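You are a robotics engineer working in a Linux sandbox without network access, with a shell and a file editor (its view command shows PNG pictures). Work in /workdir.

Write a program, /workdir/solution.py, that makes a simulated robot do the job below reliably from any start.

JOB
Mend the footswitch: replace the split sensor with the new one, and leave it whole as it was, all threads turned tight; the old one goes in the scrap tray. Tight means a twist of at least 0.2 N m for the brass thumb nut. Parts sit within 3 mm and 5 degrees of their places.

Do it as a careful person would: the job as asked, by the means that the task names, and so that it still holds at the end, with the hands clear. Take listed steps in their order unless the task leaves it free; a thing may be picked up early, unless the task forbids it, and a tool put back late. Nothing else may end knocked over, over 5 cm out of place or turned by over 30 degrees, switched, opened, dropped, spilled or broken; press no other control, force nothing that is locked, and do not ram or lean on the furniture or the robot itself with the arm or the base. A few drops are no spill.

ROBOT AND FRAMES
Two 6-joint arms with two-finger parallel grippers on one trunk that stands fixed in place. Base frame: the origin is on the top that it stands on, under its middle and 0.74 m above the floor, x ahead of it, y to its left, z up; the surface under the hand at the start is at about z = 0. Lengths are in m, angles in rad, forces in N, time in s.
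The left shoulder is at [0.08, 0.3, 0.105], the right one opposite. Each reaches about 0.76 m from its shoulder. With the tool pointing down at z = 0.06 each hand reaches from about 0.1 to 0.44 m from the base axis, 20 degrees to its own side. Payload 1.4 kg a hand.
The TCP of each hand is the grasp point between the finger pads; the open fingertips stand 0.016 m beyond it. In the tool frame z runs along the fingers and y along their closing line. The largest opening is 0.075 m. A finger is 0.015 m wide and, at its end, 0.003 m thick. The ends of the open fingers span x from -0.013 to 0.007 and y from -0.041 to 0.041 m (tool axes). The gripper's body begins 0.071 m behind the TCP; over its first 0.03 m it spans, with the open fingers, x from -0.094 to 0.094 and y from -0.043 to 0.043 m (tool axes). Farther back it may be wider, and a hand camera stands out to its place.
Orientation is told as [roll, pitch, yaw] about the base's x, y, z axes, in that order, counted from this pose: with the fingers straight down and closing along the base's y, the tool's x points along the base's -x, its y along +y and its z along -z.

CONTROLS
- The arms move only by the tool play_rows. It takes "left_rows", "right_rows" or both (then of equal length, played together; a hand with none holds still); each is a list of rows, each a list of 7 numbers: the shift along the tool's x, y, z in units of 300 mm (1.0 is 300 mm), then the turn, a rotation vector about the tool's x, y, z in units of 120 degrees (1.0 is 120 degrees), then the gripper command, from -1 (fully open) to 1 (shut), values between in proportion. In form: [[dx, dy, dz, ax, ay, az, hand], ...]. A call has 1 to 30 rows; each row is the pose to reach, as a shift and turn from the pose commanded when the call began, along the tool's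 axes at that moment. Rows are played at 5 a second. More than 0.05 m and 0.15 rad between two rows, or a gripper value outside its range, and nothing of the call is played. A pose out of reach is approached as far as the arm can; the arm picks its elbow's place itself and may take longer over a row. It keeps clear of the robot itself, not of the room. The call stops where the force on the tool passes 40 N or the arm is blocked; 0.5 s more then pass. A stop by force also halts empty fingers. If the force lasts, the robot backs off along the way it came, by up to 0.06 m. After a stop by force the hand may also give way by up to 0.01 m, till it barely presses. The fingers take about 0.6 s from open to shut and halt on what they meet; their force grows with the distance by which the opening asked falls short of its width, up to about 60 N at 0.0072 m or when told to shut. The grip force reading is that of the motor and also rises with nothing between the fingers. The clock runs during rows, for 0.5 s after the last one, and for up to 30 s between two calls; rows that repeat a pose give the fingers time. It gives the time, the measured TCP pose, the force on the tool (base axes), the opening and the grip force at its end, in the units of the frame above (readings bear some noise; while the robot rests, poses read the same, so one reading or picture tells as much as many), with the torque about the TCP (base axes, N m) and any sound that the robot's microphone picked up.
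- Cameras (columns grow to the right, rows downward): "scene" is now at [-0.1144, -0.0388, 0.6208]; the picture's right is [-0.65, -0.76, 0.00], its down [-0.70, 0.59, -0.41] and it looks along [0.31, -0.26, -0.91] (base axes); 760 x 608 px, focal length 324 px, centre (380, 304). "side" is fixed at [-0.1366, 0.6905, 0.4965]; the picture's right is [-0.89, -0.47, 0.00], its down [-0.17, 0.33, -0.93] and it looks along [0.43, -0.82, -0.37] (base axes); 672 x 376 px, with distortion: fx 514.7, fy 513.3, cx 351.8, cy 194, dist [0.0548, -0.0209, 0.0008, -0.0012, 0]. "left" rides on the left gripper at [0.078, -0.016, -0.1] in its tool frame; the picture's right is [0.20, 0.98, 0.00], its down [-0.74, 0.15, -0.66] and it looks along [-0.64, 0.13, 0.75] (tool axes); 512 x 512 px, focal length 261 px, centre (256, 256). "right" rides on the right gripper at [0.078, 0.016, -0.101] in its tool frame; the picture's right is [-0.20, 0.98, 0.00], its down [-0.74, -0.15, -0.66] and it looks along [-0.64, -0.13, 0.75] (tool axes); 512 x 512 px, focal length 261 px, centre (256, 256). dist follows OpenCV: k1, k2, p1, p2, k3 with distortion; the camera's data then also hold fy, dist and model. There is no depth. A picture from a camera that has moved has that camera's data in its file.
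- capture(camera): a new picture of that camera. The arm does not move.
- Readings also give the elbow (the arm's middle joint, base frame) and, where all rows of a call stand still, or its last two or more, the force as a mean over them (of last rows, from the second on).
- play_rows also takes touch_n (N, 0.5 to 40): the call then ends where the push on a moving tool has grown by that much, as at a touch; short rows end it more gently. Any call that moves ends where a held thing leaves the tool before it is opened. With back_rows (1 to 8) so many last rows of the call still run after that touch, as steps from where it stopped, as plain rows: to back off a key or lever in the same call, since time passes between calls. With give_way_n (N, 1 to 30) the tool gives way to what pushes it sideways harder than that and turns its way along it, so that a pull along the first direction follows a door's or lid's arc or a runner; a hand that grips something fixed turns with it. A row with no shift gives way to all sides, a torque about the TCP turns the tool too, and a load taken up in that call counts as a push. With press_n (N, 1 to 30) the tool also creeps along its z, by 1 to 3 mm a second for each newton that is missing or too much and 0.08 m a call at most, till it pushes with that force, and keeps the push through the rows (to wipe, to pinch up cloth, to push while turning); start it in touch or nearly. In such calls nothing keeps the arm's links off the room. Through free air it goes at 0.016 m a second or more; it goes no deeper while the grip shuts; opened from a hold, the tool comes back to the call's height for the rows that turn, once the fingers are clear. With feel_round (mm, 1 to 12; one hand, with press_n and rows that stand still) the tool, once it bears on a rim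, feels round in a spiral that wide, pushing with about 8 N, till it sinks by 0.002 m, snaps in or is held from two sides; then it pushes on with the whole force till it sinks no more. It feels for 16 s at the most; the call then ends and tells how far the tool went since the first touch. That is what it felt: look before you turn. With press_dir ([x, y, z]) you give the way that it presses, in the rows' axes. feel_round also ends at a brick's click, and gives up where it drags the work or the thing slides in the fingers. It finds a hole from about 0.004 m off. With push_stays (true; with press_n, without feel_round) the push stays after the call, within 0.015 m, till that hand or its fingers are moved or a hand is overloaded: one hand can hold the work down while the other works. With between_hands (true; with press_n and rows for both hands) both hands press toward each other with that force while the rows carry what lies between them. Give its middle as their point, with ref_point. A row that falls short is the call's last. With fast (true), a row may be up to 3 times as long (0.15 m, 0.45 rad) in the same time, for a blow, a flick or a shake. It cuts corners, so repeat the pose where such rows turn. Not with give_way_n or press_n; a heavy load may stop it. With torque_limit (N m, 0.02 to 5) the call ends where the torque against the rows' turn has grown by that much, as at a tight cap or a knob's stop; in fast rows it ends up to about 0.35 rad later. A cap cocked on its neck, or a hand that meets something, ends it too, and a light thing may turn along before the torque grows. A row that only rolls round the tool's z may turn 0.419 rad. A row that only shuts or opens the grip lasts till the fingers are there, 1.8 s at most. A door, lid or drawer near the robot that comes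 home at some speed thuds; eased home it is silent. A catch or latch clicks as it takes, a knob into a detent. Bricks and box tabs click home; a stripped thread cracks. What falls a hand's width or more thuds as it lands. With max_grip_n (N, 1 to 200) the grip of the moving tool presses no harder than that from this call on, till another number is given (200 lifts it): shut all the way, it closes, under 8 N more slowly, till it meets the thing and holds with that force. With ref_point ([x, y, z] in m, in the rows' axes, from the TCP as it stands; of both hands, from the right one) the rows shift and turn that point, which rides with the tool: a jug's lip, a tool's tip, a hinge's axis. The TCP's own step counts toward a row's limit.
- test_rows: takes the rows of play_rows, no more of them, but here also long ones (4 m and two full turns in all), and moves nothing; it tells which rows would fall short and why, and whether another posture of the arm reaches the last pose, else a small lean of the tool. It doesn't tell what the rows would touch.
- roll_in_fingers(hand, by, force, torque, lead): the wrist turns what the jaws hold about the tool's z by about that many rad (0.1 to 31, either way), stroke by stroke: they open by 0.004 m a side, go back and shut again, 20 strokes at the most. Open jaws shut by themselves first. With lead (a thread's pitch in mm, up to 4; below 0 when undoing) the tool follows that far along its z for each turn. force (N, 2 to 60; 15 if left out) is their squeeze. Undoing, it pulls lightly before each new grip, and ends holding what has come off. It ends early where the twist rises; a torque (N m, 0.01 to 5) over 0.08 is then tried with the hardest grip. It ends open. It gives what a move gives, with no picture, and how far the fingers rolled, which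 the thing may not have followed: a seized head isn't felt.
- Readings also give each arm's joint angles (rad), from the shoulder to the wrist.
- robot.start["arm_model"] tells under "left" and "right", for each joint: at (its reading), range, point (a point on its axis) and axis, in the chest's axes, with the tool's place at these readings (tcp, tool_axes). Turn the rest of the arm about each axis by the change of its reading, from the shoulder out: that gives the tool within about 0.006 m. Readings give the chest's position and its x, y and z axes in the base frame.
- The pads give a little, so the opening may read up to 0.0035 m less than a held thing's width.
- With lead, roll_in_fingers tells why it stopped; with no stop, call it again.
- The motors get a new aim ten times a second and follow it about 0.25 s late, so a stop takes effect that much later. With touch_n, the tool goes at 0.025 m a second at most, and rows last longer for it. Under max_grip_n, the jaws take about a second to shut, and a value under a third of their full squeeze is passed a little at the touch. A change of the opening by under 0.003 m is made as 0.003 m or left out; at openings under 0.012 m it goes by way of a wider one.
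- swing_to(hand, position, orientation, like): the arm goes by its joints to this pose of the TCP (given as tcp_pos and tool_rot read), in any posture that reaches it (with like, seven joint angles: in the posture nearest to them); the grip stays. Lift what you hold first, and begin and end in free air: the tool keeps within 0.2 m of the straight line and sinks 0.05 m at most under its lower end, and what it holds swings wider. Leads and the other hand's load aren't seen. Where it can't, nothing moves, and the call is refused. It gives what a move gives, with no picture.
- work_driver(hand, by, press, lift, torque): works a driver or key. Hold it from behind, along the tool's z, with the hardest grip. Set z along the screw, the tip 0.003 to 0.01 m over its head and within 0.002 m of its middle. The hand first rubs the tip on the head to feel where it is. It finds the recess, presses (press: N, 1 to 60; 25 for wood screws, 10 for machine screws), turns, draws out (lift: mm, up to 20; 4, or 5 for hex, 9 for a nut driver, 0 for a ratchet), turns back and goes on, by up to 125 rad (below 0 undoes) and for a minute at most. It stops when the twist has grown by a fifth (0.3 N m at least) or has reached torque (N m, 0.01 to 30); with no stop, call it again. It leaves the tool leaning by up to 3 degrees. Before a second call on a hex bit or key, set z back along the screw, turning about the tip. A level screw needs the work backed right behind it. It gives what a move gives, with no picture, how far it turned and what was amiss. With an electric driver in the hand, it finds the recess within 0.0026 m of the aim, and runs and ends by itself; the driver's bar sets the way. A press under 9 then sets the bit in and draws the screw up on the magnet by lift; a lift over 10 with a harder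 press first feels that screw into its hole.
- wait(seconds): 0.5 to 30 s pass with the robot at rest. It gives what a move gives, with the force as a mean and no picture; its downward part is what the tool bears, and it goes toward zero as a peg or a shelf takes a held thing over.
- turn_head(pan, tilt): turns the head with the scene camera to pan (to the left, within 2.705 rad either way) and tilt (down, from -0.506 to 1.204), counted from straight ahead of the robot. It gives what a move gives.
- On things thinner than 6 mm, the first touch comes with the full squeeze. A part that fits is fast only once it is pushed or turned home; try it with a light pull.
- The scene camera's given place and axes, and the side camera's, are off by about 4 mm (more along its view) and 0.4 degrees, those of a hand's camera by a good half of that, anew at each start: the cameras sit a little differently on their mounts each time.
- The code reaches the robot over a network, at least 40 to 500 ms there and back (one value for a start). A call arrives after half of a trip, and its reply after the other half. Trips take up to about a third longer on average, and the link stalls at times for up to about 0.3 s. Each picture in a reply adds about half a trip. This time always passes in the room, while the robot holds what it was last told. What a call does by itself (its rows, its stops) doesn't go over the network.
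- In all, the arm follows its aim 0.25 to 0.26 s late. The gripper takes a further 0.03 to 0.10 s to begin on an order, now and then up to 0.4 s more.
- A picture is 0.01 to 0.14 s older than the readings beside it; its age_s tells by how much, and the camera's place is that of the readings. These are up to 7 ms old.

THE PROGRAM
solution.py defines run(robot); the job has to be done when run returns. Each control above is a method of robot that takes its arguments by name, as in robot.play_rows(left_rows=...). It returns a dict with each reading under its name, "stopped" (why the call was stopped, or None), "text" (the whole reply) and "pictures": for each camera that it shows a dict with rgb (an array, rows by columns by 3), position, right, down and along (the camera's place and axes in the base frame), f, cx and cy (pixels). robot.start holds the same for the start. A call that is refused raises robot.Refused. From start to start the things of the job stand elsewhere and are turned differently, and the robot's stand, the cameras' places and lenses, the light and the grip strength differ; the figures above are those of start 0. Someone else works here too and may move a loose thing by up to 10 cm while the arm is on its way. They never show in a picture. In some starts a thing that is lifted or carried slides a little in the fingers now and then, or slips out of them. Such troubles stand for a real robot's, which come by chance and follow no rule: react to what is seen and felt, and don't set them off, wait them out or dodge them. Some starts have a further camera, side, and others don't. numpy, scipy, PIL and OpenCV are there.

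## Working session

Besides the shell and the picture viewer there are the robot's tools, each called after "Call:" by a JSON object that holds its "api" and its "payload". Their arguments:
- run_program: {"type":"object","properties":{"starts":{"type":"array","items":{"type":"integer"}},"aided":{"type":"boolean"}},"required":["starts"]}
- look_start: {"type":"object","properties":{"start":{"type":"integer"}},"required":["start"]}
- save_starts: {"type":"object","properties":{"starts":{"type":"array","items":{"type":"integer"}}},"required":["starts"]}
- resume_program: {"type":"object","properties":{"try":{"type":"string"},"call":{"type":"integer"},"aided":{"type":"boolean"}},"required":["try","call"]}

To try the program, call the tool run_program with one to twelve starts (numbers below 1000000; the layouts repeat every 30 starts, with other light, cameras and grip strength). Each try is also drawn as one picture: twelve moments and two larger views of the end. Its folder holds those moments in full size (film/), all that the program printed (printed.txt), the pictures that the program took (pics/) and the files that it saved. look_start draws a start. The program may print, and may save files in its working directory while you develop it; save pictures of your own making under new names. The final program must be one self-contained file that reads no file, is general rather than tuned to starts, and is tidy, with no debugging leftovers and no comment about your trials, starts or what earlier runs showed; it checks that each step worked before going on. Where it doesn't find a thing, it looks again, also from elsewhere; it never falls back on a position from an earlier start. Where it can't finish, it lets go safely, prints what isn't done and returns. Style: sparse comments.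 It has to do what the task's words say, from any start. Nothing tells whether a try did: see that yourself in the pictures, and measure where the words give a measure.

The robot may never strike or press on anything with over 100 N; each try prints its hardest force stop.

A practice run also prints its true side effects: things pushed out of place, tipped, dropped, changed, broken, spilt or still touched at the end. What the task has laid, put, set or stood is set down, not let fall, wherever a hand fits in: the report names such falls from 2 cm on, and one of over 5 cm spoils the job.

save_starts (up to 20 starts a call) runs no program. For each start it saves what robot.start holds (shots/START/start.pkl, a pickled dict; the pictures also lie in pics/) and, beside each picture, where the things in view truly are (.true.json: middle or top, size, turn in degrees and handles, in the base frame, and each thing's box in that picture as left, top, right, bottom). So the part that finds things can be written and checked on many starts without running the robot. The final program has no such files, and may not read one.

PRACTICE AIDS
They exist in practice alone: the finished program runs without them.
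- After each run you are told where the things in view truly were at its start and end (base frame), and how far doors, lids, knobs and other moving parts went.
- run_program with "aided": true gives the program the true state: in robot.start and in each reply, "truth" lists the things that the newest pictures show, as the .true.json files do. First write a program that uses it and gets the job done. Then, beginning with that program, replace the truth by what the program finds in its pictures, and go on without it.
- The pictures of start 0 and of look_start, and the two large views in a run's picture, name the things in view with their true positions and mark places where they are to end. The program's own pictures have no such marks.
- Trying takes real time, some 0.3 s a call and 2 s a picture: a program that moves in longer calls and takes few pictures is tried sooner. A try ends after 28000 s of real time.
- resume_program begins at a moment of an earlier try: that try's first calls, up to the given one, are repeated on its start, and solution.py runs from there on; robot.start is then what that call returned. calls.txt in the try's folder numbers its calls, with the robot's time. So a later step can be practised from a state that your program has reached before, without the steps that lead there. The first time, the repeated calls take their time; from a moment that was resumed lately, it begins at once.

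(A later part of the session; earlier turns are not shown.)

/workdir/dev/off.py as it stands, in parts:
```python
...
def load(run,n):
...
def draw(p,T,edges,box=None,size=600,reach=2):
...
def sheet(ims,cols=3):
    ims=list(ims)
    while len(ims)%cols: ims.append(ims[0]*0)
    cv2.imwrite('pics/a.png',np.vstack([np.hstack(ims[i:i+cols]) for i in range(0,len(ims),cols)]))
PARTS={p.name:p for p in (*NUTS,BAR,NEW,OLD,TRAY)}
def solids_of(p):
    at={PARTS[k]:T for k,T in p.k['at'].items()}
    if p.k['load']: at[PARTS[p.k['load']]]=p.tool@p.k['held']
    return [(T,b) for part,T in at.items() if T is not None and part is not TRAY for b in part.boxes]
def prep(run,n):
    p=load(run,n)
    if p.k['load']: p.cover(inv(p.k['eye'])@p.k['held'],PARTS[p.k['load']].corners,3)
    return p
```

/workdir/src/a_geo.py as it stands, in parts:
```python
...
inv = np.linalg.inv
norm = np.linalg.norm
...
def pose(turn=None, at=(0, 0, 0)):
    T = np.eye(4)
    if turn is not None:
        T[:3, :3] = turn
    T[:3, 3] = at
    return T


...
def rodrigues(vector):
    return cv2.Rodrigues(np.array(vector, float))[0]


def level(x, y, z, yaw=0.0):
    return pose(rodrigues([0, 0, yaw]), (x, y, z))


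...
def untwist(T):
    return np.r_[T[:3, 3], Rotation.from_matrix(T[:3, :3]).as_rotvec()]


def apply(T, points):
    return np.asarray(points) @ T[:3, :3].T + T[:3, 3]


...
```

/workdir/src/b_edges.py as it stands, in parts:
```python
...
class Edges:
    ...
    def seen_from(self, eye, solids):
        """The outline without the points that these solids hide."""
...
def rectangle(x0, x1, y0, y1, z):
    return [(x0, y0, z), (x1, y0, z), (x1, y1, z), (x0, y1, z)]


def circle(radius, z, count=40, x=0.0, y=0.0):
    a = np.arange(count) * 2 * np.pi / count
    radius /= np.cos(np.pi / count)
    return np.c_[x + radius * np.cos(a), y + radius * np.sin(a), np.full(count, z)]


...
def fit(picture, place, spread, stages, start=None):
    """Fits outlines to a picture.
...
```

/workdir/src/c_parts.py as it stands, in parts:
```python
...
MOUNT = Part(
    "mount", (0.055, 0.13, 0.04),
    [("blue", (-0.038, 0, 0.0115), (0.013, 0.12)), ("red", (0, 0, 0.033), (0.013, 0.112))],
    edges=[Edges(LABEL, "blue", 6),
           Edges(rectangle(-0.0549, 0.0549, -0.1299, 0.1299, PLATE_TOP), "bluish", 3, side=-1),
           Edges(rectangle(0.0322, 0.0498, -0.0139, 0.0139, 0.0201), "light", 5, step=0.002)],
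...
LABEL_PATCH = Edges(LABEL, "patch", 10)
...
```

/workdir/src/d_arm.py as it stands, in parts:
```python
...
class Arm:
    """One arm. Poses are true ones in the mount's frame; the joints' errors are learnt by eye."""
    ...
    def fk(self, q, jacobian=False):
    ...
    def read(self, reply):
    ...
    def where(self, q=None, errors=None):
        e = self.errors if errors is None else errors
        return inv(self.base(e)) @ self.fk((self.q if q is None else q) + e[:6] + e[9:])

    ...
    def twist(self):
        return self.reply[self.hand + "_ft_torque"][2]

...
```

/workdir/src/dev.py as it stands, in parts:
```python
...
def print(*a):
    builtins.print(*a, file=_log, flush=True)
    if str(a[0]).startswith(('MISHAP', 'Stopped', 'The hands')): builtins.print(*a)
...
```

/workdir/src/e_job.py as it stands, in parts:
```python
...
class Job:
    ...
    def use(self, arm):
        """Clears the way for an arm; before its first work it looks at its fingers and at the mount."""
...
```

```bash
cd /workdir && cat > dev/batch.py <<'E'
exec(open('dev/off.py').read())
from scipy.optimize import least_squares
import glob
class R: pass
def mkarm(run,hand):
    r=R(); r.start=pickle.load(open(sorted(glob.glob('shots/*/start.pkl'))[0],'rb'))
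    return Arm(r,hand,{})
def grav(arm,q):
    # rough gravity torques: masses at elbow mid, forearm, wrist, hand
    T=np.eye(4); axes=[];pts=[];Ts=[]
    for axis,point,angle in zip(arm.axes,arm.points,q-arm.home):
        axes.append(T[:3,:3]@axis); pts.append(apply(T,point)); Rm=rodrigues(axis*angle); T=T@pose(Rm,point-Rm@point); Ts.append(T)
    tool=T@arm.tool
    masses=[(1,(pts[1]+pts[2])/2,1.2),(2,(pts[2]+pts[3])/2,1.0),(3,pts[4],0.5),(5,apply(tool,[0.02,0,-0.1]),0.9)]
    return np.array([sum(m*9.81*np.cross(c-pts[i],[0,0,-1])@axes[i] for j,c,m in masses if j>=i) for i in range(6)])
def analyse(run,hand,models,last=999):
    D=[d for d in pickle.load(open(f'runs/{run}/ref.pkl','rb')) if d['hand']==hand and d['n']<=last and d['good']>0.55*d['seen']]
    arm=mkarm(run,hand)
    M0=level(*D[0]['true'][0][:2],0,np.radians(D[0]['true'][1]+90))
    G=np.array([grav(arm,d['q']) for d in D])
    W=[np.linalg.cholesky(inv(d['cov']+np.diag([.0005]*3+[.002]*3)**2)).T for d in D]
    for model in models:
        def unpack(x):
            return x[:6],x[6:9],x[9:15]*('g' in model),x[15:21]*('e' in model),x[21:27]*('s' in model),x[27:30]*('b' in model)
        def errs(x):
            o,m,c,e,s,b=unpack(x)
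            return [untwist(inv(inv(M0@level(m[0],m[1],0,m[2])@twist(np.r_[0,0,b[0],b[1],b[2],0]))@arm.fk(d['q']+o+c*g+s*(d['q']-D[0]['q']))@twist(e))@d['tool']) for d,g in zip(D,G)]
        def res(x):
            return np.r_[np.concatenate([w@e for w,e in zip(W,errs(x))]),x/np.r_[[.04]*6,.001,.001,.01,[.01]*6,[.002]*3,[.005]*3,[.02]*6,.003,.01,.01]]
        x=least_squares(res,np.zeros(30),loss='soft_l1',f_scale=2,max_nfev=12).x
        E=np.array(errs(x)); o,m,c,e,s,b=unpack(x)
        print(run,hand,model,len(D),'rms mm',E[:,:3].std(0)*1000,'deg',np.degrees(E[:,3:].std(0)),'max',abs(E[:,:3]).max(0)*1000,'chi %.2f'%np.mean(res(x)[:-30]**2))
        print('      off',np.degrees(o),'comp',c*1000,'eye',e*1000,'scale',s*1000,'b',b*1000)
    return D,E
if __name__=='__main__':
    for run,hand,last in (('018_start103','right',99),('018_start104','right',99),('018_start107','right',99),('018_start116','left',72)):
        analyse(run,hand,['o','og','oe','os','ob','oges'],last)
E
time python3 dev/batch.py
```

```text
018_start103 right o 26 rms mm [0.66 0.59 0.27] deg [0.29 0.25 0.17] max [1.76 1.59 0.67] chi 1.36
      off [-0.02 -0.06 -0.21 -0.46  0.2  -0.43] comp [0. 0. 0. 0. 0. 0.] eye [0. 0. 0. 0. 0. 0.] scale [0. 0. 0. 0. 0. 0.] b [0. 0. 0.]
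018_start103 right og 26 rms mm [0.64 0.54 0.27] deg [0.29 0.25 0.17] max [1.84 1.45 0.83] chi 0.92
      off [ 0.05  0.11 -0.44 -0.47  0.49 -0.26] comp [ -0.    -0.44   0.66  -4.44 -11.93   0.96] eye [0. 0. 0. 0. 0. 0.] scale [0. 0. 0. 0. 0. 0.] b [0. 0. 0.]
018_start103 right oe 26 rms mm [0.62 0.56 0.29] deg [0.31 0.24 0.17] max [1.54 1.36 0.82] chi 0.79
      off [ 0.07 -0.21  0.06 -0.84  0.37 -0.27] comp [-0. -0.  0.  0.  0.  0.] eye [ 0.33  0.11 -0.76  5.63  6.31 -0.1 ] scale [0. 0. 0. 0. 0. 0.] b [0. 0. 0.]
018_start103 right os 26 rms mm [0.65 0.53 0.3 ] deg [0.29 0.25 0.15] max [1.66 1.39 0.82] chi 1.27
      off [-0.01 -0.22 -0.02 -0.5   0.19 -0.54] comp [ 0. -0.  0. -0.  0.  0.] eye [-0.  0.  0. -0. -0. -0.] scale [ 4.   -2.63 -4.21 -6.13 -1.07  0.95] b [0. 0. 0.]
018_start103 right ob 26 rms mm [0.59 0.62 0.29] deg [0.32 0.16 0.17] max [1.66 1.79 0.66] chi 1.20
      off [ 0.09  0.57 -0.48 -0.33  0.32 -0.34] comp [-0. -0.  0. -0.  0. -0.] eye [ 0. -0.  0. -0.  0. -0.] scale [-0. -0.  0. -0.  0. -0.] b [-0.98 -1.46 10.61]
018_start103 right oges 26 rms mm [0.61 0.54 0.24] deg [0.32 0.23 0.15] max [1.54 1.35 0.78] chi 0.75
      off [ 0.07 -0.82 -0.1  -0.66  0.33 -0.34] comp [ 0.    2.08  0.54 -5.14 -4.43  0.24] eye [-0.14  0.11 -0.09  6.16  3.4  -0.12] scale [ 3.4  -5.4   2.83 -2.1  -1.29  0.38] b [0. 0. 0.]
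018_start104 right o 88 rms mm [0.67 0.83 0.66] deg [0.4  0.31 0.14] max [2.   2.67 2.38] chi 1.39
      off [ 0.   -0.69  0.1  -2.93  0.19 -0.57] comp [0. 0. 0. 0. 0. 0.] eye [0. 0. 0. 0. 0. 0.] scale [0. 0. 0. 0. 0. 0.] b [0. 0. 0.]
018_start104 right og 88 rms mm [0.6  0.71 0.56] deg [0.42 0.31 0.14] max [1.81 2.09 1.99] chi 1.08
      off [ 0.02 -0.73  1.22 -2.94  0.21 -0.52] comp [-0.    0.02 -4.21 -1.39 -1.78  8.64] eye [0. 0. 0. 0. 0. 0.] scale [0. 0. 0. 0. 0. 0.] b [0. 0. 0.]
018_start104 right oe 88 rms mm [0.66 0.71 0.55] deg [0.41 0.31 0.14] max [2.2  1.91 2.17] chi 1.10
      off [ 0.02 -0.43  0.82 -3.94  0.21 -0.44] comp [ 0. -0.  0. -0. -0. -0.] eye [ 0.61 -0.29 -4.09  0.27  0.33  0.  ] scale [0. 0. 0. 0. 0. 0.] b [0. 0. 0.]
018_start104 right os 88 rms mm [0.66 0.74 0.52] deg [0.42 0.32 0.14] max [1.98 2.24 2.14] chi 1.16
      off [ 0.01 -0.7   0.2  -3.12  0.2  -0.59] comp [ 0. -0. -0.  0.  0. -0.] eye [-0.  0.  0.  0. -0.  0.] scale [ -1.13   1.81  -7.72 -16.92  -8.38   0.42] b [0. 0. 0.]
018_start104 right ob 88 rms mm [0.6  0.89 0.51] deg [0.38 0.2  0.14] max [1.98 2.84 2.05] chi 1.05
      off [ 0.09  0.43  0.15 -3.33  0.36 -0.47] comp [ 0. -0.  0. -0. -0.  0.] eye [-0.  0. -0. -0.  0.  0.] scale [-0. -0. -0. -0.  0.  0.] b [-4.18 -2.81 15.65]
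018_start104 right oges 88 rms mm [0.6  0.74 0.64] deg [0.41 0.32 0.14] max [1.93 2.66 2.09] chi 1.11
      off [-0.04 -0.84  0.12 -1.37  0.18 -0.27] comp [-0.   -0.44 -5.78 -0.39 -1.79  0.37] eye [ 0.17 -0.43  6.98 -0.36 -1.51 -3.4 ] scale [ -2.15   5.92   3.3  -12.99  -0.69   0.23] b [0. 0. 0.]
018_start107 right o 80 rms mm [0.62 0.66 0.36] deg [0.32 0.23 0.16] max [1.94 1.81 0.84] chi 0.85
      off [ 0.47 -0.3  -0.25 -1.96  1.97 -4.45] comp [0. 0. 0. 0. 0. 0.] eye [0. 0. 0. 0. 0. 0.] scale [0. 0. 0. 0. 0. 0.] b [0. 0. 0.]
018_start107 right og 80 rms mm [0.61 0.62 0.31] deg [0.33 0.23 0.16] max [1.76 1.58 0.82] chi 0.74
      off [ 0.5  -0.28  0.27 -1.96  1.99 -4.52] comp [-0.    0.02 -2.03 -2.44 -0.75  2.59] eye [0. 0. 0. 0. 0. 0.] scale [0. 0. 0. 0. 0. 0.] b [0. 0. 0.]
018_start107 right oe 80 rms mm [0.59 0.59 0.32] deg [0.32 0.23 0.16] max [1.91 1.32 0.86] chi 0.70
      off [ 1.45 -0.15 -0.08 -2.27  1.98 -3.97] comp [ 0.  0.  0.  0. -0. -0.] eye [ 0.48 -0.61 -1.27  0.2  -0.36 -6.55] scale [0. 0. 0. 0. 0. 0.] b [0. 0. 0.]
018_start107 right os 80 rms mm [0.62 0.63 0.31] deg [0.33 0.23 0.16] max [1.93 1.62 1.08] chi 0.76
      off [ 1.65 -0.31 -0.16 -2.04  1.97 -4.48] comp [ 0. -0. -0.  0.  0.  0.] eye [ 0.  0.  0. -0.  0.  0.] scale [-0.06  1.71 -4.45 -7.69 -7.73  0.67] b [0. 0. 0.]
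018_start107 right ob 80 rms mm [0.6  0.68 0.35] deg [0.32 0.21 0.16] max [1.89 1.83 0.79] chi 0.84
      off [ 0.49 -0.08 -0.56 -1.67  2.01 -4.43] comp [0. 0. 0. 0. 0. 0.] eye [ 0.  0. -0. -0.  0. -0.] scale [-0. -0. -0. -0.  0. -0.] b [ 0.61 -0.52  3.68]
018_start107 right oges 80 rms mm [0.6 0.6 0.4] deg [0.33 0.21 0.16] max [1.61 1.51 1.3 ] chi 0.70
      off [ 0.3  -0.49 -0.05 -0.75  1.93 -2.32] comp [-0.   -0.21 -4.78  2.04  0.42  0.15] eye [  0.27  -1.88   5.17   0.22  -0.68 -37.94] scale [-0.48  4.5   2.79 -4.41 -1.11  0.49] b [0. 0. 0.]
018_start116 left o 58 rms mm [0.96 0.7  1.02] deg [0.34 0.29 0.23] max [2.86 1.71 2.6 ] chi 2.28
      off [ 1.58  0.28 -0.27 -1.21  1.31 -4.57] comp [0. 0. 0. 0. 0. 0.] eye [0. 0. 0. 0. 0. 0.] scale [0. 0. 0. 0. 0. 0.] b [0. 0. 0.]
018_start116 left og 58 rms mm [0.78 0.63 0.78] deg [0.42 0.24 0.23] max [2.27 1.32 1.72] chi 1.57
      off [ 1.41 -0.82  0.3  -1.34  1.26 -4.52] comp [-0.    2.1  -0.22 -2.9  -5.57  0.21] eye [0. 0. 0. 0. 0. 0.] scale [0. 0. 0. 0. 0. 0.] b [0. 0. 0.]
018_start116 left oe 58 rms mm [0.82 0.71 0.98] deg [0.31 0.32 0.23] max [1.94 2.04 2.55] chi 1.85
      off [ 0.37  0.24 -0.4  -0.95  0.99 -2.12] comp [-0.  0.  0. -0.  0.  0.] eye [ 0.88  1.95  0.58 -6.42  3.55 34.89] scale [0. 0. 0. 0. 0. 0.] b [0. 0. 0.]
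018_start116 left os 58 rms mm [0.75 0.66 0.85] deg [0.42 0.28 0.19] max [2.31 1.47 1.98] chi 1.55
      off [ 1.65  0.03  0.07 -1.34  1.35 -4.41] comp [-0.  0. -0. -0. -0.  0.] eye [ 0. -0. -0. -0. -0. -0.] scale [-6.51 16.6   1.45 -6.93  4.1   2.32] b [0. 0. 0.]
018_start116 left ob 58 rms mm [0.76 0.77 0.58] deg [0.45 0.2  0.23] max [2.07 1.69 1.87] chi 1.47
      off [ 1.09  0.7   0.73 -2.28  0.66 -4.77] comp [ 0. -0. -0.  0. -0.  0.] eye [ 0.  0.  0. -0.  0.  0.] scale [ 0.  0.  0. -0.  0.  0.] b [-5.83 -3.22 16.63]
018_start116 left oges 58 rms mm [1.39 0.79 0.82] deg [0.29 0.29 0.19] max [3.21 2.82 1.94] chi 2.22
      off [ 0.65 -0.24 -0.13 -0.4   1.04 -1.7 ] comp [-0.    1.32 -2.67  2.78 -4.69  0.21] eye [ 0.88  1.9   2.77 -5.78  1.6  28.54] scale [-9.28  2.31  1.48 -1.04 -0.39  3.55] b [0. 0. 0.]
real	2m10.256s
user	2m18.431s
sys	0m0.180s
```

```bash
cd /workdir && cat > dev/batch2.py <<'E'
exec(open('dev/batch.py').read().split("if __name__")[0])
import re
def lags(run):
    out={}; last={}
    for l in open(f'runs/{run}/log.txt'):
        m=re.match(r'  \d+s play (\w) .*aim-q \[([^]]*)\] w\S+ F \[([^]]*)\]',l)
        if m: cur=(np.array(m[2].split(),float),np.array(m[3].split(','),float))
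        m=re.match(r'  pic (\d+)',l)
        if m: out[int(m[1])]=cur
    return out
import matplotlib; matplotlib.use('Agg'); import matplotlib.pyplot as plt
fig,ax=plt.subplots(3,6,figsize=(20,10))
for row,(run,hand,last) in enumerate((('018_start104','right',99),('018_start107','right',99),('018_start116','left',72))):
    D,E=analyse(run,hand,['o'],last); L=lags(run); arm=mkarm(run,hand)
    dq=[];lag=[]
    for d,e in zip(D,E):
        T,J=arm.fk(d['q'],True); Rm=T[:3,:3]; Jt=np.r_[Rm.T@J[:3],Rm.T@J[3:]]
        if np.sqrt(np.diag(d['cov']))[:3].max()>0.001: continue
        dq.append(np.linalg.solve(Jt,e)); lag.append(L[d['n']][0])
    dq=np.array(dq)*1000; lag=np.array(lag); print('play rms',dq.std(0))
    for j in range(6): ax[row,j].plot(lag[:,j],dq[:,j],'.'); ax[row,j].set_title(f'{run} J{j+1}'); ax[row,j].grid()
plt.tight_layout(); plt.savefig('pics/a.png',dpi=80)
E
python3 -c "import matplotlib" && time python3 dev/batch2.py
```

```text
Traceback (most recent call last):
  File "<string>", line 1, in <module>
    import matplotlib
ModuleNotFoundError: No module named 'matplotlib'
```

```bash
cd /workdir && python3 - <<'E'
s=open('dev/batch2.py').read()
s=s.replace("import matplotlib; matplotlib.use('Agg'); import matplotlib.pyplot as plt\nfig,ax=plt.subplots(3,6,figsize=(20,10))\n","ims=[]\n")
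s=s[:s.index("    for j in range(6): ax")]+'''    for j in range(6):
        im=np.full((300,300,3),255,np.uint8); cv2.line(im,(150,0),(150,300),(200,200,200)); cv2.line(im,(0,150),(300,150),(200,200,200)); cv2.rectangle(im,(0,0),(299,299),(0,0,0))
        for a,b in zip(lag[:,j],dq[:,j]): cv2.circle(im,(int(150+a*7),int(150-b*10)),2,(0,0,200),-1)
        cv2.putText(im,f'{run[-3:]} J{j+1}',(5,20),0,.6,(0,0,0),1); ims.append(im)
sheet(ims,6)
'''
open('dev/batch2.py','w').write(s)
E
time python3 dev/batch2.py
```

```text
018_start104 right o 88 rms mm [0.67 0.83 0.66] deg [0.4  0.31 0.14] max [2.   2.67 2.38] chi 1.39
      off [ 0.   -0.69  0.1  -2.93  0.19 -0.57] comp [0. 0. 0. 0. 0. 0.] eye [0. 0. 0. 0. 0. 0.] scale [0. 0. 0. 0. 0. 0.] b [0. 0. 0.]
play rms [5.73 9.55 7.83 4.9  5.7  5.5 ]
018_start107 right o 80 rms mm [0.62 0.66 0.36] deg [0.32 0.23 0.16] max [1.94 1.81 0.84] chi 0.85
      off [ 0.47 -0.3  -0.25 -1.96  1.97 -4.45] comp [0. 0. 0. 0. 0. 0.] eye [0. 0. 0. 0. 0. 0.] scale [0. 0. 0. 0. 0. 0.] b [0. 0. 0.]
play rms [3.93 8.9  7.19 4.84 2.41 3.9 ]
018_start116 left o 58 rms mm [0.96 0.7  1.02] deg [0.34 0.29 0.23] max [2.86 1.71 2.6 ] chi 2.28
      off [ 1.58  0.28 -0.27 -1.21  1.31 -4.57] comp [0. 0. 0. 0. 0. 0.] eye [0. 0. 0. 0. 0. 0.] scale [0. 0. 0. 0. 0. 0.] b [0. 0. 0.]
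play rms [4.38 7.88 6.31 4.27 7.06 3.77]
real	0m21.393s
user	0m21.451s
sys	0m0.115s
```

View /workdir/pics/a.png

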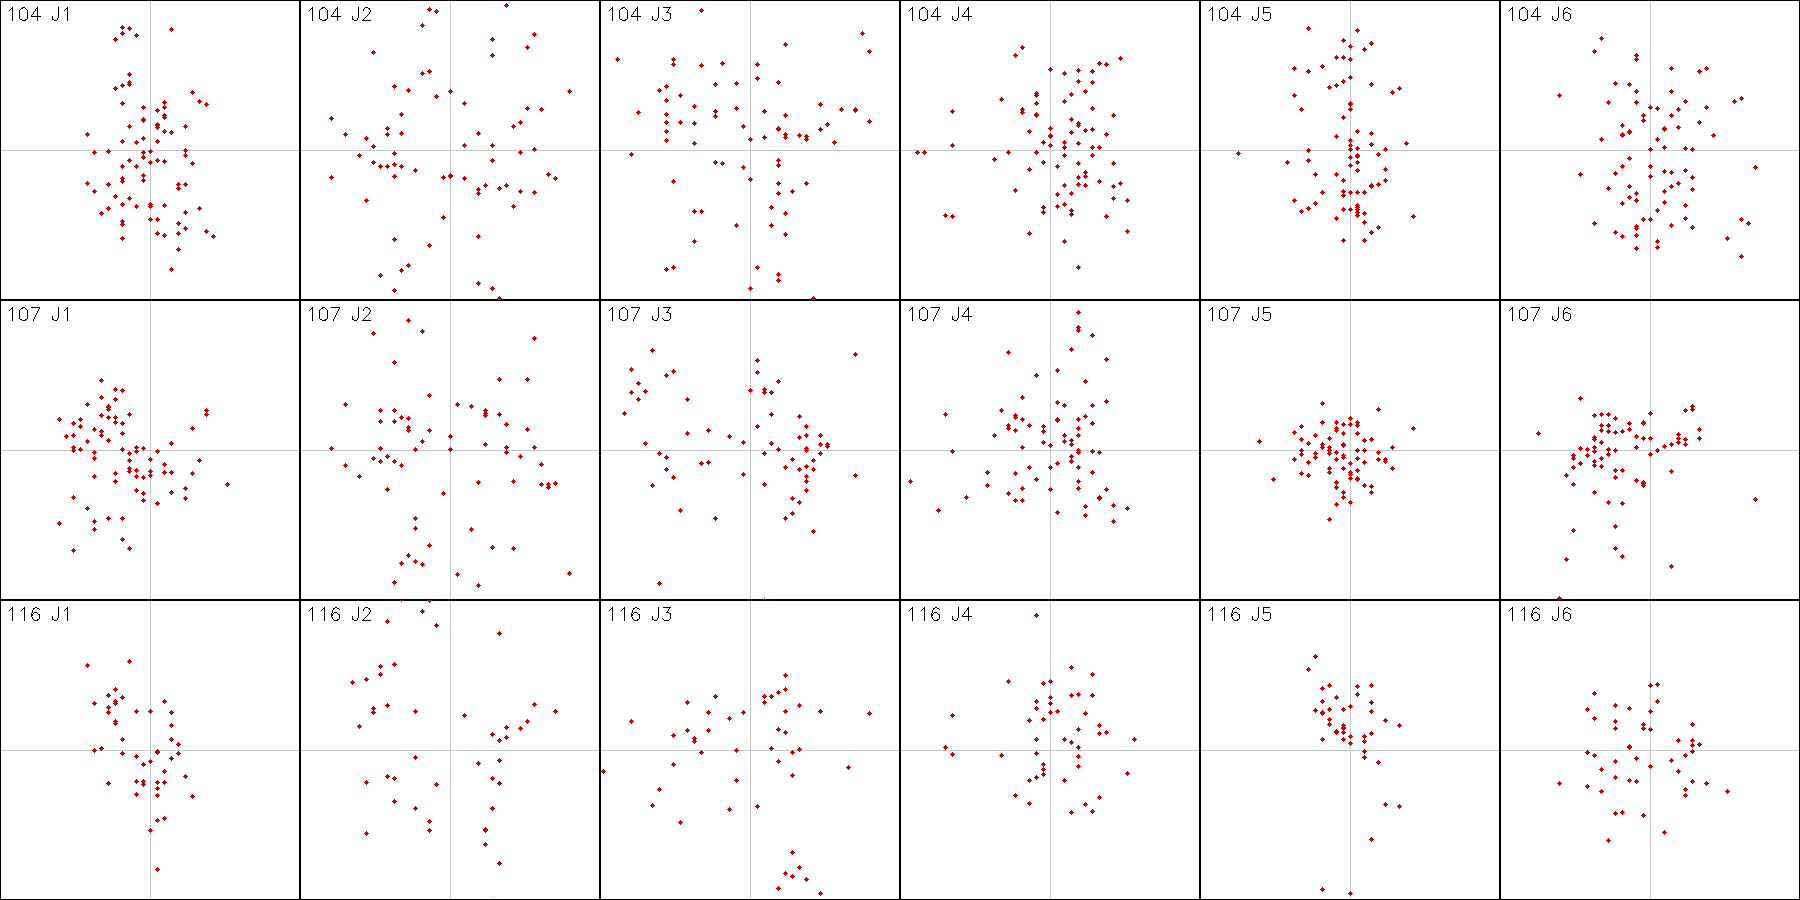

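```bash
cd /workdir && cat > dev/kf.py <<'E'
exec(open('dev/batch.py').read().split("if __name__")[0])
sets=[]
for run,hand,last in (('018_start103','right',99),('018_start104','right',99),('018_start107','right',99),('018_start116','left',72),('018_start105','left',9),('018_start114','right',3)):
    D=[d for d in pickle.load(open(f'runs/{run}/ref.pkl','rb')) if d['hand']==hand and d['n']<=last and d['good']>0.55*d['seen']]
    arm=mkarm(run,hand); arm.mount=level(*D[0]['true'][0][:2],0,np.radians(D[0]['true'][1]+90))@level(.003,.005,0,.01)
    rows=[]
    e0=np.zeros(15)
    for it in range(2):   # linearise about a batch solution
        rows=[]
        for d in D:
            f=lambda e: untwist(inv(d['tool'])@arm.where(d['q'],e))
            r=f(e0); J=np.array([(f(e0+1e-5*v)-r)/1e-5 for v in np.eye(15)]).T
            rows.append((d['q'],J@e0-r,J,d['cov']))
        A=np.vstack([J[:,:9] for _,_,J,_ in rows]); b=np.concatenate([y for _,y,_,_ in rows])
        e0[:9]=np.linalg.solve(A.T@A+np.diag(1e-6/np.r_[[.04]*6,.01,.01,.03]**2),A.T@b)
    sets.append(rows)
def kf(drift,play,revert,still,mnt=0.0002,verbose=False,infl=1):
    far=[];near=[];chi=[];first=[]
    for rows in sets:
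        x=np.zeros(15); P=np.diag(np.r_[[.04]*6,.01,.01,.03,play]**2); q0=rows[0][0]
        for k,(q,y,J,C) in enumerate(rows):
            t=abs(q-q0); q0=q
            if revert:
                a=np.r_[[1]*9,(1-still)*np.exp(-t/revert)]; x=a*x; P=a[:,None]*P*a+np.diag(np.r_[[drift*norm(t)]*6,mnt,mnt,4*mnt,play*np.sqrt(1-a[9:]**2)]**2)
            else:
                P=P+np.diag(np.r_[[drift*norm(t)]*6,mnt,mnt,4*mnt,play*(0.3+np.minimum(1,t/.006))]**2)
            r=y-J@x; S=J@P@J.T+C*infl
            if k and np.sqrt(np.diag(C))[:3].max()<0.001:
                (first if k<3 else far if norm(t)>0.5 else near).append(r[:3]); chi.append(r@np.linalg.solve(S,r))
            K=P@J.T@inv(S); x=x+K@r; P=P-K@J@P
    far,near,first=np.array(far)*1000,np.array(near)*1000,np.array(first)*1000
    print('drift %.4f play %s rev %s still %s'%(drift,play*1000,revert,still),'first',np.sqrt((first**2).mean(0)),'far',np.sqrt((far**2).mean(0)),'max',abs(far).max(0),'near',np.sqrt((near**2).mean(0)),'chi %.1f max %.0f'%(np.mean(chi),max(chi)))
p=np.array([3,2,2,3,3,3])*1e-3
kf(.004,p,0,0)
for drift in (.002,.001,.0003):
  for sc in (1,2):
    for rev in (.02,.3,1):
        kf(drift,p*sc,rev,0.05)
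E
time python3 dev/kf.py
```

```text
drift 0.0040 play [3. 2. 2. 3. 3. 3.] rev 0 still 0 first [3.07 2.01 0.55] far [1.02 1.42 1.21] max [2.42 2.72 4.68] near [0.66 0.67 0.38] chi 2.2 max 16
drift 0.0020 play [3. 2. 2. 3. 3. 3.] rev 0.02 still 0.05 first [3.01 1.89 0.51] far [0.95 1.36 1.07] max [2.06 3.15 4.04] near [0.61 0.65 0.37] chi 3.2 max 21
drift 0.0020 play [3. 2. 2. 3. 3. 3.] rev 0.3 still 0.05 first [2.98 1.86 0.51] far [0.99 1.43 1.12] max [2.17 2.97 4.26] near [0.64 0.69 0.37] chi 5.4 max 27
drift 0.0020 play [3. 2. 2. 3. 3. 3.] rev 1 still 0.05 first [2.97 1.84 0.51] far [1.01 1.42 1.15] max [2.13 2.9  4.33] near [0.65 0.7  0.37] chi 6.2 max 27
drift 0.0020 play [6. 4. 4. 6. 6. 6.] rev 0.02 still 0.05 first [3.06 2.01 0.52] far [0.93 1.33 1.05] max [2.12 3.12 4.02] near [0.61 0.65 0.39] chi 1.7 max 13
drift 0.0020 play [6. 4. 4. 6. 6. 6.] rev 0.3 still 0.05 first [3.   1.92 0.51] far [0.98 1.4  1.09] max [2.28 2.97 4.23] near [0.64 0.67 0.38] chi 2.8 max 18
drift 0.0020 play [6. 4. 4. 6. 6. 6.] rev 1 still 0.05 first [2.98 1.87 0.51] far [0.99 1.4  1.12] max [2.35 3.03 4.31] near [0.65 0.68 0.38] chi 3.3 max 19
drift 0.0010 play [3. 2. 2. 3. 3. 3.] rev 0.02 still 0.05 first [2.98 1.85 0.51] far [0.94 1.35 1.02] max [2.24 3.13 3.81] near [0.62 0.69 0.4 ] chi 3.6 max 21
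drift 0.0010 play [3. 2. 2. 3. 3. 3.] rev 0.3 still 0.05 first [2.95 1.82 0.5 ] far [0.96 1.43 1.07] max [2.26 3.78 4.04] near [0.65 0.71 0.38] chi 6.0 max 27
drift 0.0010 play [3. 2. 2. 3. 3. 3.] rev 1 still 0.05 first [2.94 1.8  0.49] far [0.97 1.42 1.09] max [2.21 3.93 4.09] near [0.66 0.72 0.38] chi 7.0 max 27
drift 0.0010 play [6. 4. 4. 6. 6. 6.] rev 0.02 still 0.05 first [3.05 1.99 0.52] far [0.93 1.31 1.01] max [2.21 3.01 3.82] near [0.62 0.69 0.42] chi 1.9 max 13
drift 0.0010 play [6. 4. 4. 6. 6. 6.] rev 0.3 still 0.05 first [2.98 1.89 0.5 ] far [0.97 1.4  1.04] max [2.27 3.52 4.06] near [0.65 0.69 0.38] chi 3.0 max 18
drift 0.0010 play [6. 4. 4. 6. 6. 6.] rev 1 still 0.05 first [2.95 1.83 0.5 ] far [0.97 1.42 1.09] max [2.41 3.79 4.17] near [0.66 0.7  0.38] chi 3.6 max 19
drift 0.0003 play [3. 2. 2. 3. 3. 3.] rev 0.02 still 0.05 first [2.97 1.84 0.51] far [0.94 1.34 0.96] max [2.4  2.98 3.55] near [0.64 0.72 0.46] chi 4.0 max 22
drift 0.0003 play [3. 2. 2. 3. 3. 3.] rev 0.3 still 0.05 first [2.94 1.81 0.5 ] far [0.95 1.44 1.01] max [2.3  4.1  3.81] near [0.66 0.73 0.4 ] chi 6.6 max 28
drift 0.0003 play [3. 2. 2. 3. 3. 3.] rev 1 still 0.05 first [2.92 1.79 0.49] far [0.96 1.46 1.05] max [2.4  4.51 3.91] near [0.67 0.73 0.39] chi 7.9 max 34
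drift 0.0003 play [6. 4. 4. 6. 6. 6.] rev 0.02 still 0.05 first [3.04 1.98 0.52] far [0.94 1.32 0.99] max [2.27 2.88 3.69] near [0.63 0.72 0.45] chi 2.0 max 14
drift 0.0003 play [6. 4. 4. 6. 6. 6.] rev 0.3 still 0.05 first [2.97 1.88 0.5 ] far [0.97 1.41 1.02] max [2.31 3.73 3.96] near [0.65 0.7  0.39] chi 3.2 max 18
drift 0.0003 play [6. 4. 4. 6. 6. 6.] rev 1 still 0.05 first [2.94 1.82 0.5 ] far [0.96 1.43 1.08] max [2.46 4.13 4.11] near [0.66 0.71 0.39] chi 3.8 max 19
real	0m3.816s
user	0m3.863s
sys	0m0.111s
```

```bash
cd /workdir && cat > dev/bench.py <<'E'
exec(open('dev/off.py').read())
QUIET=True
rng=np.random.default_rng(0)
SCHED={
 'old far':lambda P,L,T,B:[([P],16),([P],10)]+[([L,T,B],r) for r in (10,6,4,2,2)],
 'old near':lambda P,L,T,B:[([L,T,B],r) for r in (6,4,2,2)],
 'A':lambda P,L,T,B:[([P],16),([P,B],10),([L,B],6),([L,T,B],3),([L,T,B],2),([L,T,B],2)],
 'B':lambda P,L,T,B:[([L,B],16),([L,B],10),([L,B],6),([L,T,B],3),([L,T,B],2),([L,T,B],2)],
 'C':lambda P,L,T,B:[([P],24),([P],16),([P,B],10),([L,B],6),([L,T,B],4),([L,T,B],2),([L,T,B],2)],
}
res={k:[] for k in SCHED}; bad={k:[] for k in SCHED}
for run in sys.argv[2:]:
    for d in pickle.load(open(f'runs/{run}/ref.pkl','rb'))[::2]:
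        if d['good']<0.55*d['seen'] or np.sqrt(np.diag(d['cov']))[:3].max()>0.001: continue
        p=prep(run,d['n']); S=solids_of(p); E=[e.seen_from(p.pose[:3,3],S) for e in (LABEL_PATCH,*MOUNT.edges)]
        sig=np.array([1,1,.7,2.5,2.5,3])*float(sys.argv[1])*1e-3
        for rep in range(2):
            T0=d['tool']@twist(rng.normal(size=6)*sig)
            for k,s in SCHED.items():
                x,cov,good,seen=fit(p,lambda x:inv(T0@twist(x)@p.k['eye']),np.diag(sig**2),s(*E))
                e=norm(untwist(inv(d['tool'])@T0@twist(x))[:3])*1000
                res[k].append((e,good/seen))
                if e>1.5: bad[k].append((run[-3:],d['n'],round(e,1),round(good/seen,2)))
for k,v in res.items():
    v=np.array(v); print(k,len(v),'median %.2f'%np.median(v[:,0]),'bad',len(bad[k]),bad[k][:12])
E
(time python3 dev/bench.py 3 018_start103 018_start104 018_start114 ) 2>&1 & (python3 dev/bench.py 3 018_start107 018_start116) ; wait
```

```text
old far 156 median 0.29 bad 10 [('107', 2, np.float64(9.9), 0.72), ('107', 18, np.float64(4.7), 0.72), ('107', 22, np.float64(4.2), 0.8), ('107', 38, np.float64(1.8), 0.63), ('107', 52, np.float64(10.1), 0.6), ('107', 58, np.float64(1.5), 0.8), ('107', 66, np.float64(2.6), 0.88), ('116', 2, np.float64(1.7), 0.29), ('116', 6, np.float64(8.0), 0.88), ('116', 57, np.float64(7.5), 0.67)]
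old near 156 median 0.51 bad 59 [('107', 2, np.float64(9.9), 0.72), ('107', 6, np.float64(1.5), 0.26), ('107', 8, np.float64(6.7), 0.18), ('107', 10, np.float64(6.2), 0.18), ('107', 12, np.float64(5.7), 0.6), ('107', 14, np.float64(2.7), 0.57), ('107', 18, np.float64(4.7), 0.72), ('107', 20, np.float64(7.3), 0.74), ('107', 22, np.float64(7.5), 0.43), ('107', 30, np.float64(5.9), 0.58), ('107', 34, np.float64(6.4), 0.39), ('107', 34, np.float64(4.3), 0.52)]
A 156 median 0.30 bad 10 [('107', 2, np.float64(9.9), 0.73), ('107', 12, np.float64(5.7), 0.6), ('107', 18, np.float64(4.7), 0.73), ('107', 22, np.float64(4.2), 0.78), ('107', 38, np.float64(1.8), 0.62), ('107', 64, np.float64(2.1), 0.74), ('107', 66, np.float64(2.6), 0.87), ('116', 2, np.float64(2.4), 0.43), ('116', 6, np.float64(8.0), 0.87), ('116', 57, np.float64(7.6), 0.7)]
B 156 median 0.28 bad 9 [('107', 2, np.float64(9.9), 0.73), ('107', 22, np.float64(4.3), 0.76), ('107', 38, np.float64(1.8), 0.62), ('107', 66, np.float64(2.6), 0.88), ('107', 86, np.float64(2.4), 0.54), ('116', 2, np.float64(2.5), 0.43), ('116', 6, np.float64(8.0), 0.87), ('116', 57, np.float64(4.8), 0.74), ('116', 67, np.float64(9.8), 0.22)]
C 156 median 0.29 bad 10 [('107', 2, np.float64(9.9), 0.73), ('107', 18, np.float64(4.7), 0.72), ('107', 22, np.float64(4.2), 0.81), ('107', 38, np.float64(1.8), 0.62), ('107', 54, np.float64(1.5), 0.77), ('107', 64, np.float64(2.1), 0.63), ('107', 66, np.float64(2.6), 0.86), ('116', 6, np.float64(8.0), 0.88), ('116', 18, np.float64(3.9), 0.73), ('116', 57, np.float64(7.5), 0.67)]
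old far 148 median 0.27 bad 13 [('103', 2, np.float64(10.2), 0.73), ('103', 18, np.float64(4.6), 0.67), ('103', 22, np.float64(4.3), 0.79), ('104', 2, np.float64(4.7), 0.69), ('104', 14, np.float64(7.1), 0.49), ('104', 18, np.float64(2.3), 0.78), ('104', 40, np.float64(1.5), 0.64), ('104', 64, np.float64(3.6), 0.74), ('104', 66, np.float64(4.1), 0.81), ('104', 70, np.float64(9.2), 0.64), ('104', 90, np.float64(5.1), 0.82), ('114', 4, np.float64(9.0), 0.74)]
old near 148 median 0.49 bad 56 [('103', 2, np.float64(10.2), 0.73), ('103', 4, np.float64(3.0), 0.7), ('103', 6, np.float64(1.8), 0.18), ('103', 8, np.float64(6.3), 0.2), ('103', 10, np.float64(6.7), 0.19), ('103', 12, np.float64(4.5), 0.24), ('103', 12, np.float64(3.6), 0.6), ('103', 14, np.float64(2.6), 0.21), ('103', 18, np.float64(4.6), 0.65), ('103', 20, np.float64(7.7), 0.67), ('103', 22, np.float64(4.1), 0.25), ('103', 22, np.float64(7.5), 0.37)]
A 148 median 0.30 bad 15 [('103', 2, np.float64(10.2), 0.73), ('103', 18, np.float64(4.6), 0.66), ('103', 22, np.float64(4.3), 0.78), ('104', 2, np.float64(4.7), 0.67), ('104', 8, np.float64(5.8), 0.43), ('104', 14, np.float64(7.1), 0.47), ('104', 18, np.float64(8.8), 0.72), ('104', 40, np.float64(1.5), 0.65), ('104', 64, np.float64(5.4), 0.66), ('104', 64, np.float64(3.6), 0.76), ('104', 66, np.float64(4.1), 0.81), ('104', 70, np.float64(8.9), 0.41)]
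B 148 median 0.27 bad 10 [('103', 2, np.float64(10.2), 0.72), ('104', 2, np.float64(4.7), 0.67), ('104', 14, np.float64(7.1), 0.48), ('104', 18, np.float64(3.1), 0.75), ('104', 64, np.float64(5.4), 0.66), ('104', 66, np.float64(4.1), 0.82), ('104', 70, np.float64(10.3), 0.47), ('104', 90, np.float64(5.1), 0.83), ('104', 94, np.float64(2.3), 0.66), ('114', 4, np.float64(7.5), 0.68)]
C 148 median 0.31 bad 16 [('103', 2, np.float64(10.2), 0.73), ('103', 12, np.float64(3.6), 0.59), ('103', 18, np.float64(4.6), 0.66), ('103', 22, np.float64(4.3), 0.78), ('104', 2, np.float64(4.7), 0.68), ('104', 8, np.float64(3.8), 0.48), ('104', 14, np.float64(7.1), 0.47), ('104', 18, np.float64(2.5), 0.78), ('104', 40, np.float64(1.7), 0.62), ('104', 64, np.float64(5.4), 0.64), ('104', 64, np.float64(3.6), 0.76), ('104', 66, np.float64(4.1), 0.82)]

real	0m41.397s
user	0m40.706s
sys	0m0.175s
```

```bash
cd /workdir && cat > dev/t11.py <<'E'
exec(open('dev/off.py').read())
QUIET=True
ims=[]
for run,n in (('018_start107',2),('018_start107',18),('018_start107',22),('018_start116',6),('018_start104',64),('018_start104',66)):
    p=prep(run,n); d=[d for d in pickle.load(open(f'runs/{run}/ref.pkl','rb')) if d['n']==n][0]
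    p.pose=d['tool']@p.k['eye']
    S=solids_of(p); E=[e.seen_from(p.pose[:3,3],S) for e in MOUNT.edges]
    ims.append(draw(p,np.eye(4),E,box=np.array([0,0,512]),size=640,reach=2))
sheet(ims)
E
python3 dev/t11.py
```

```text
(no output)
```

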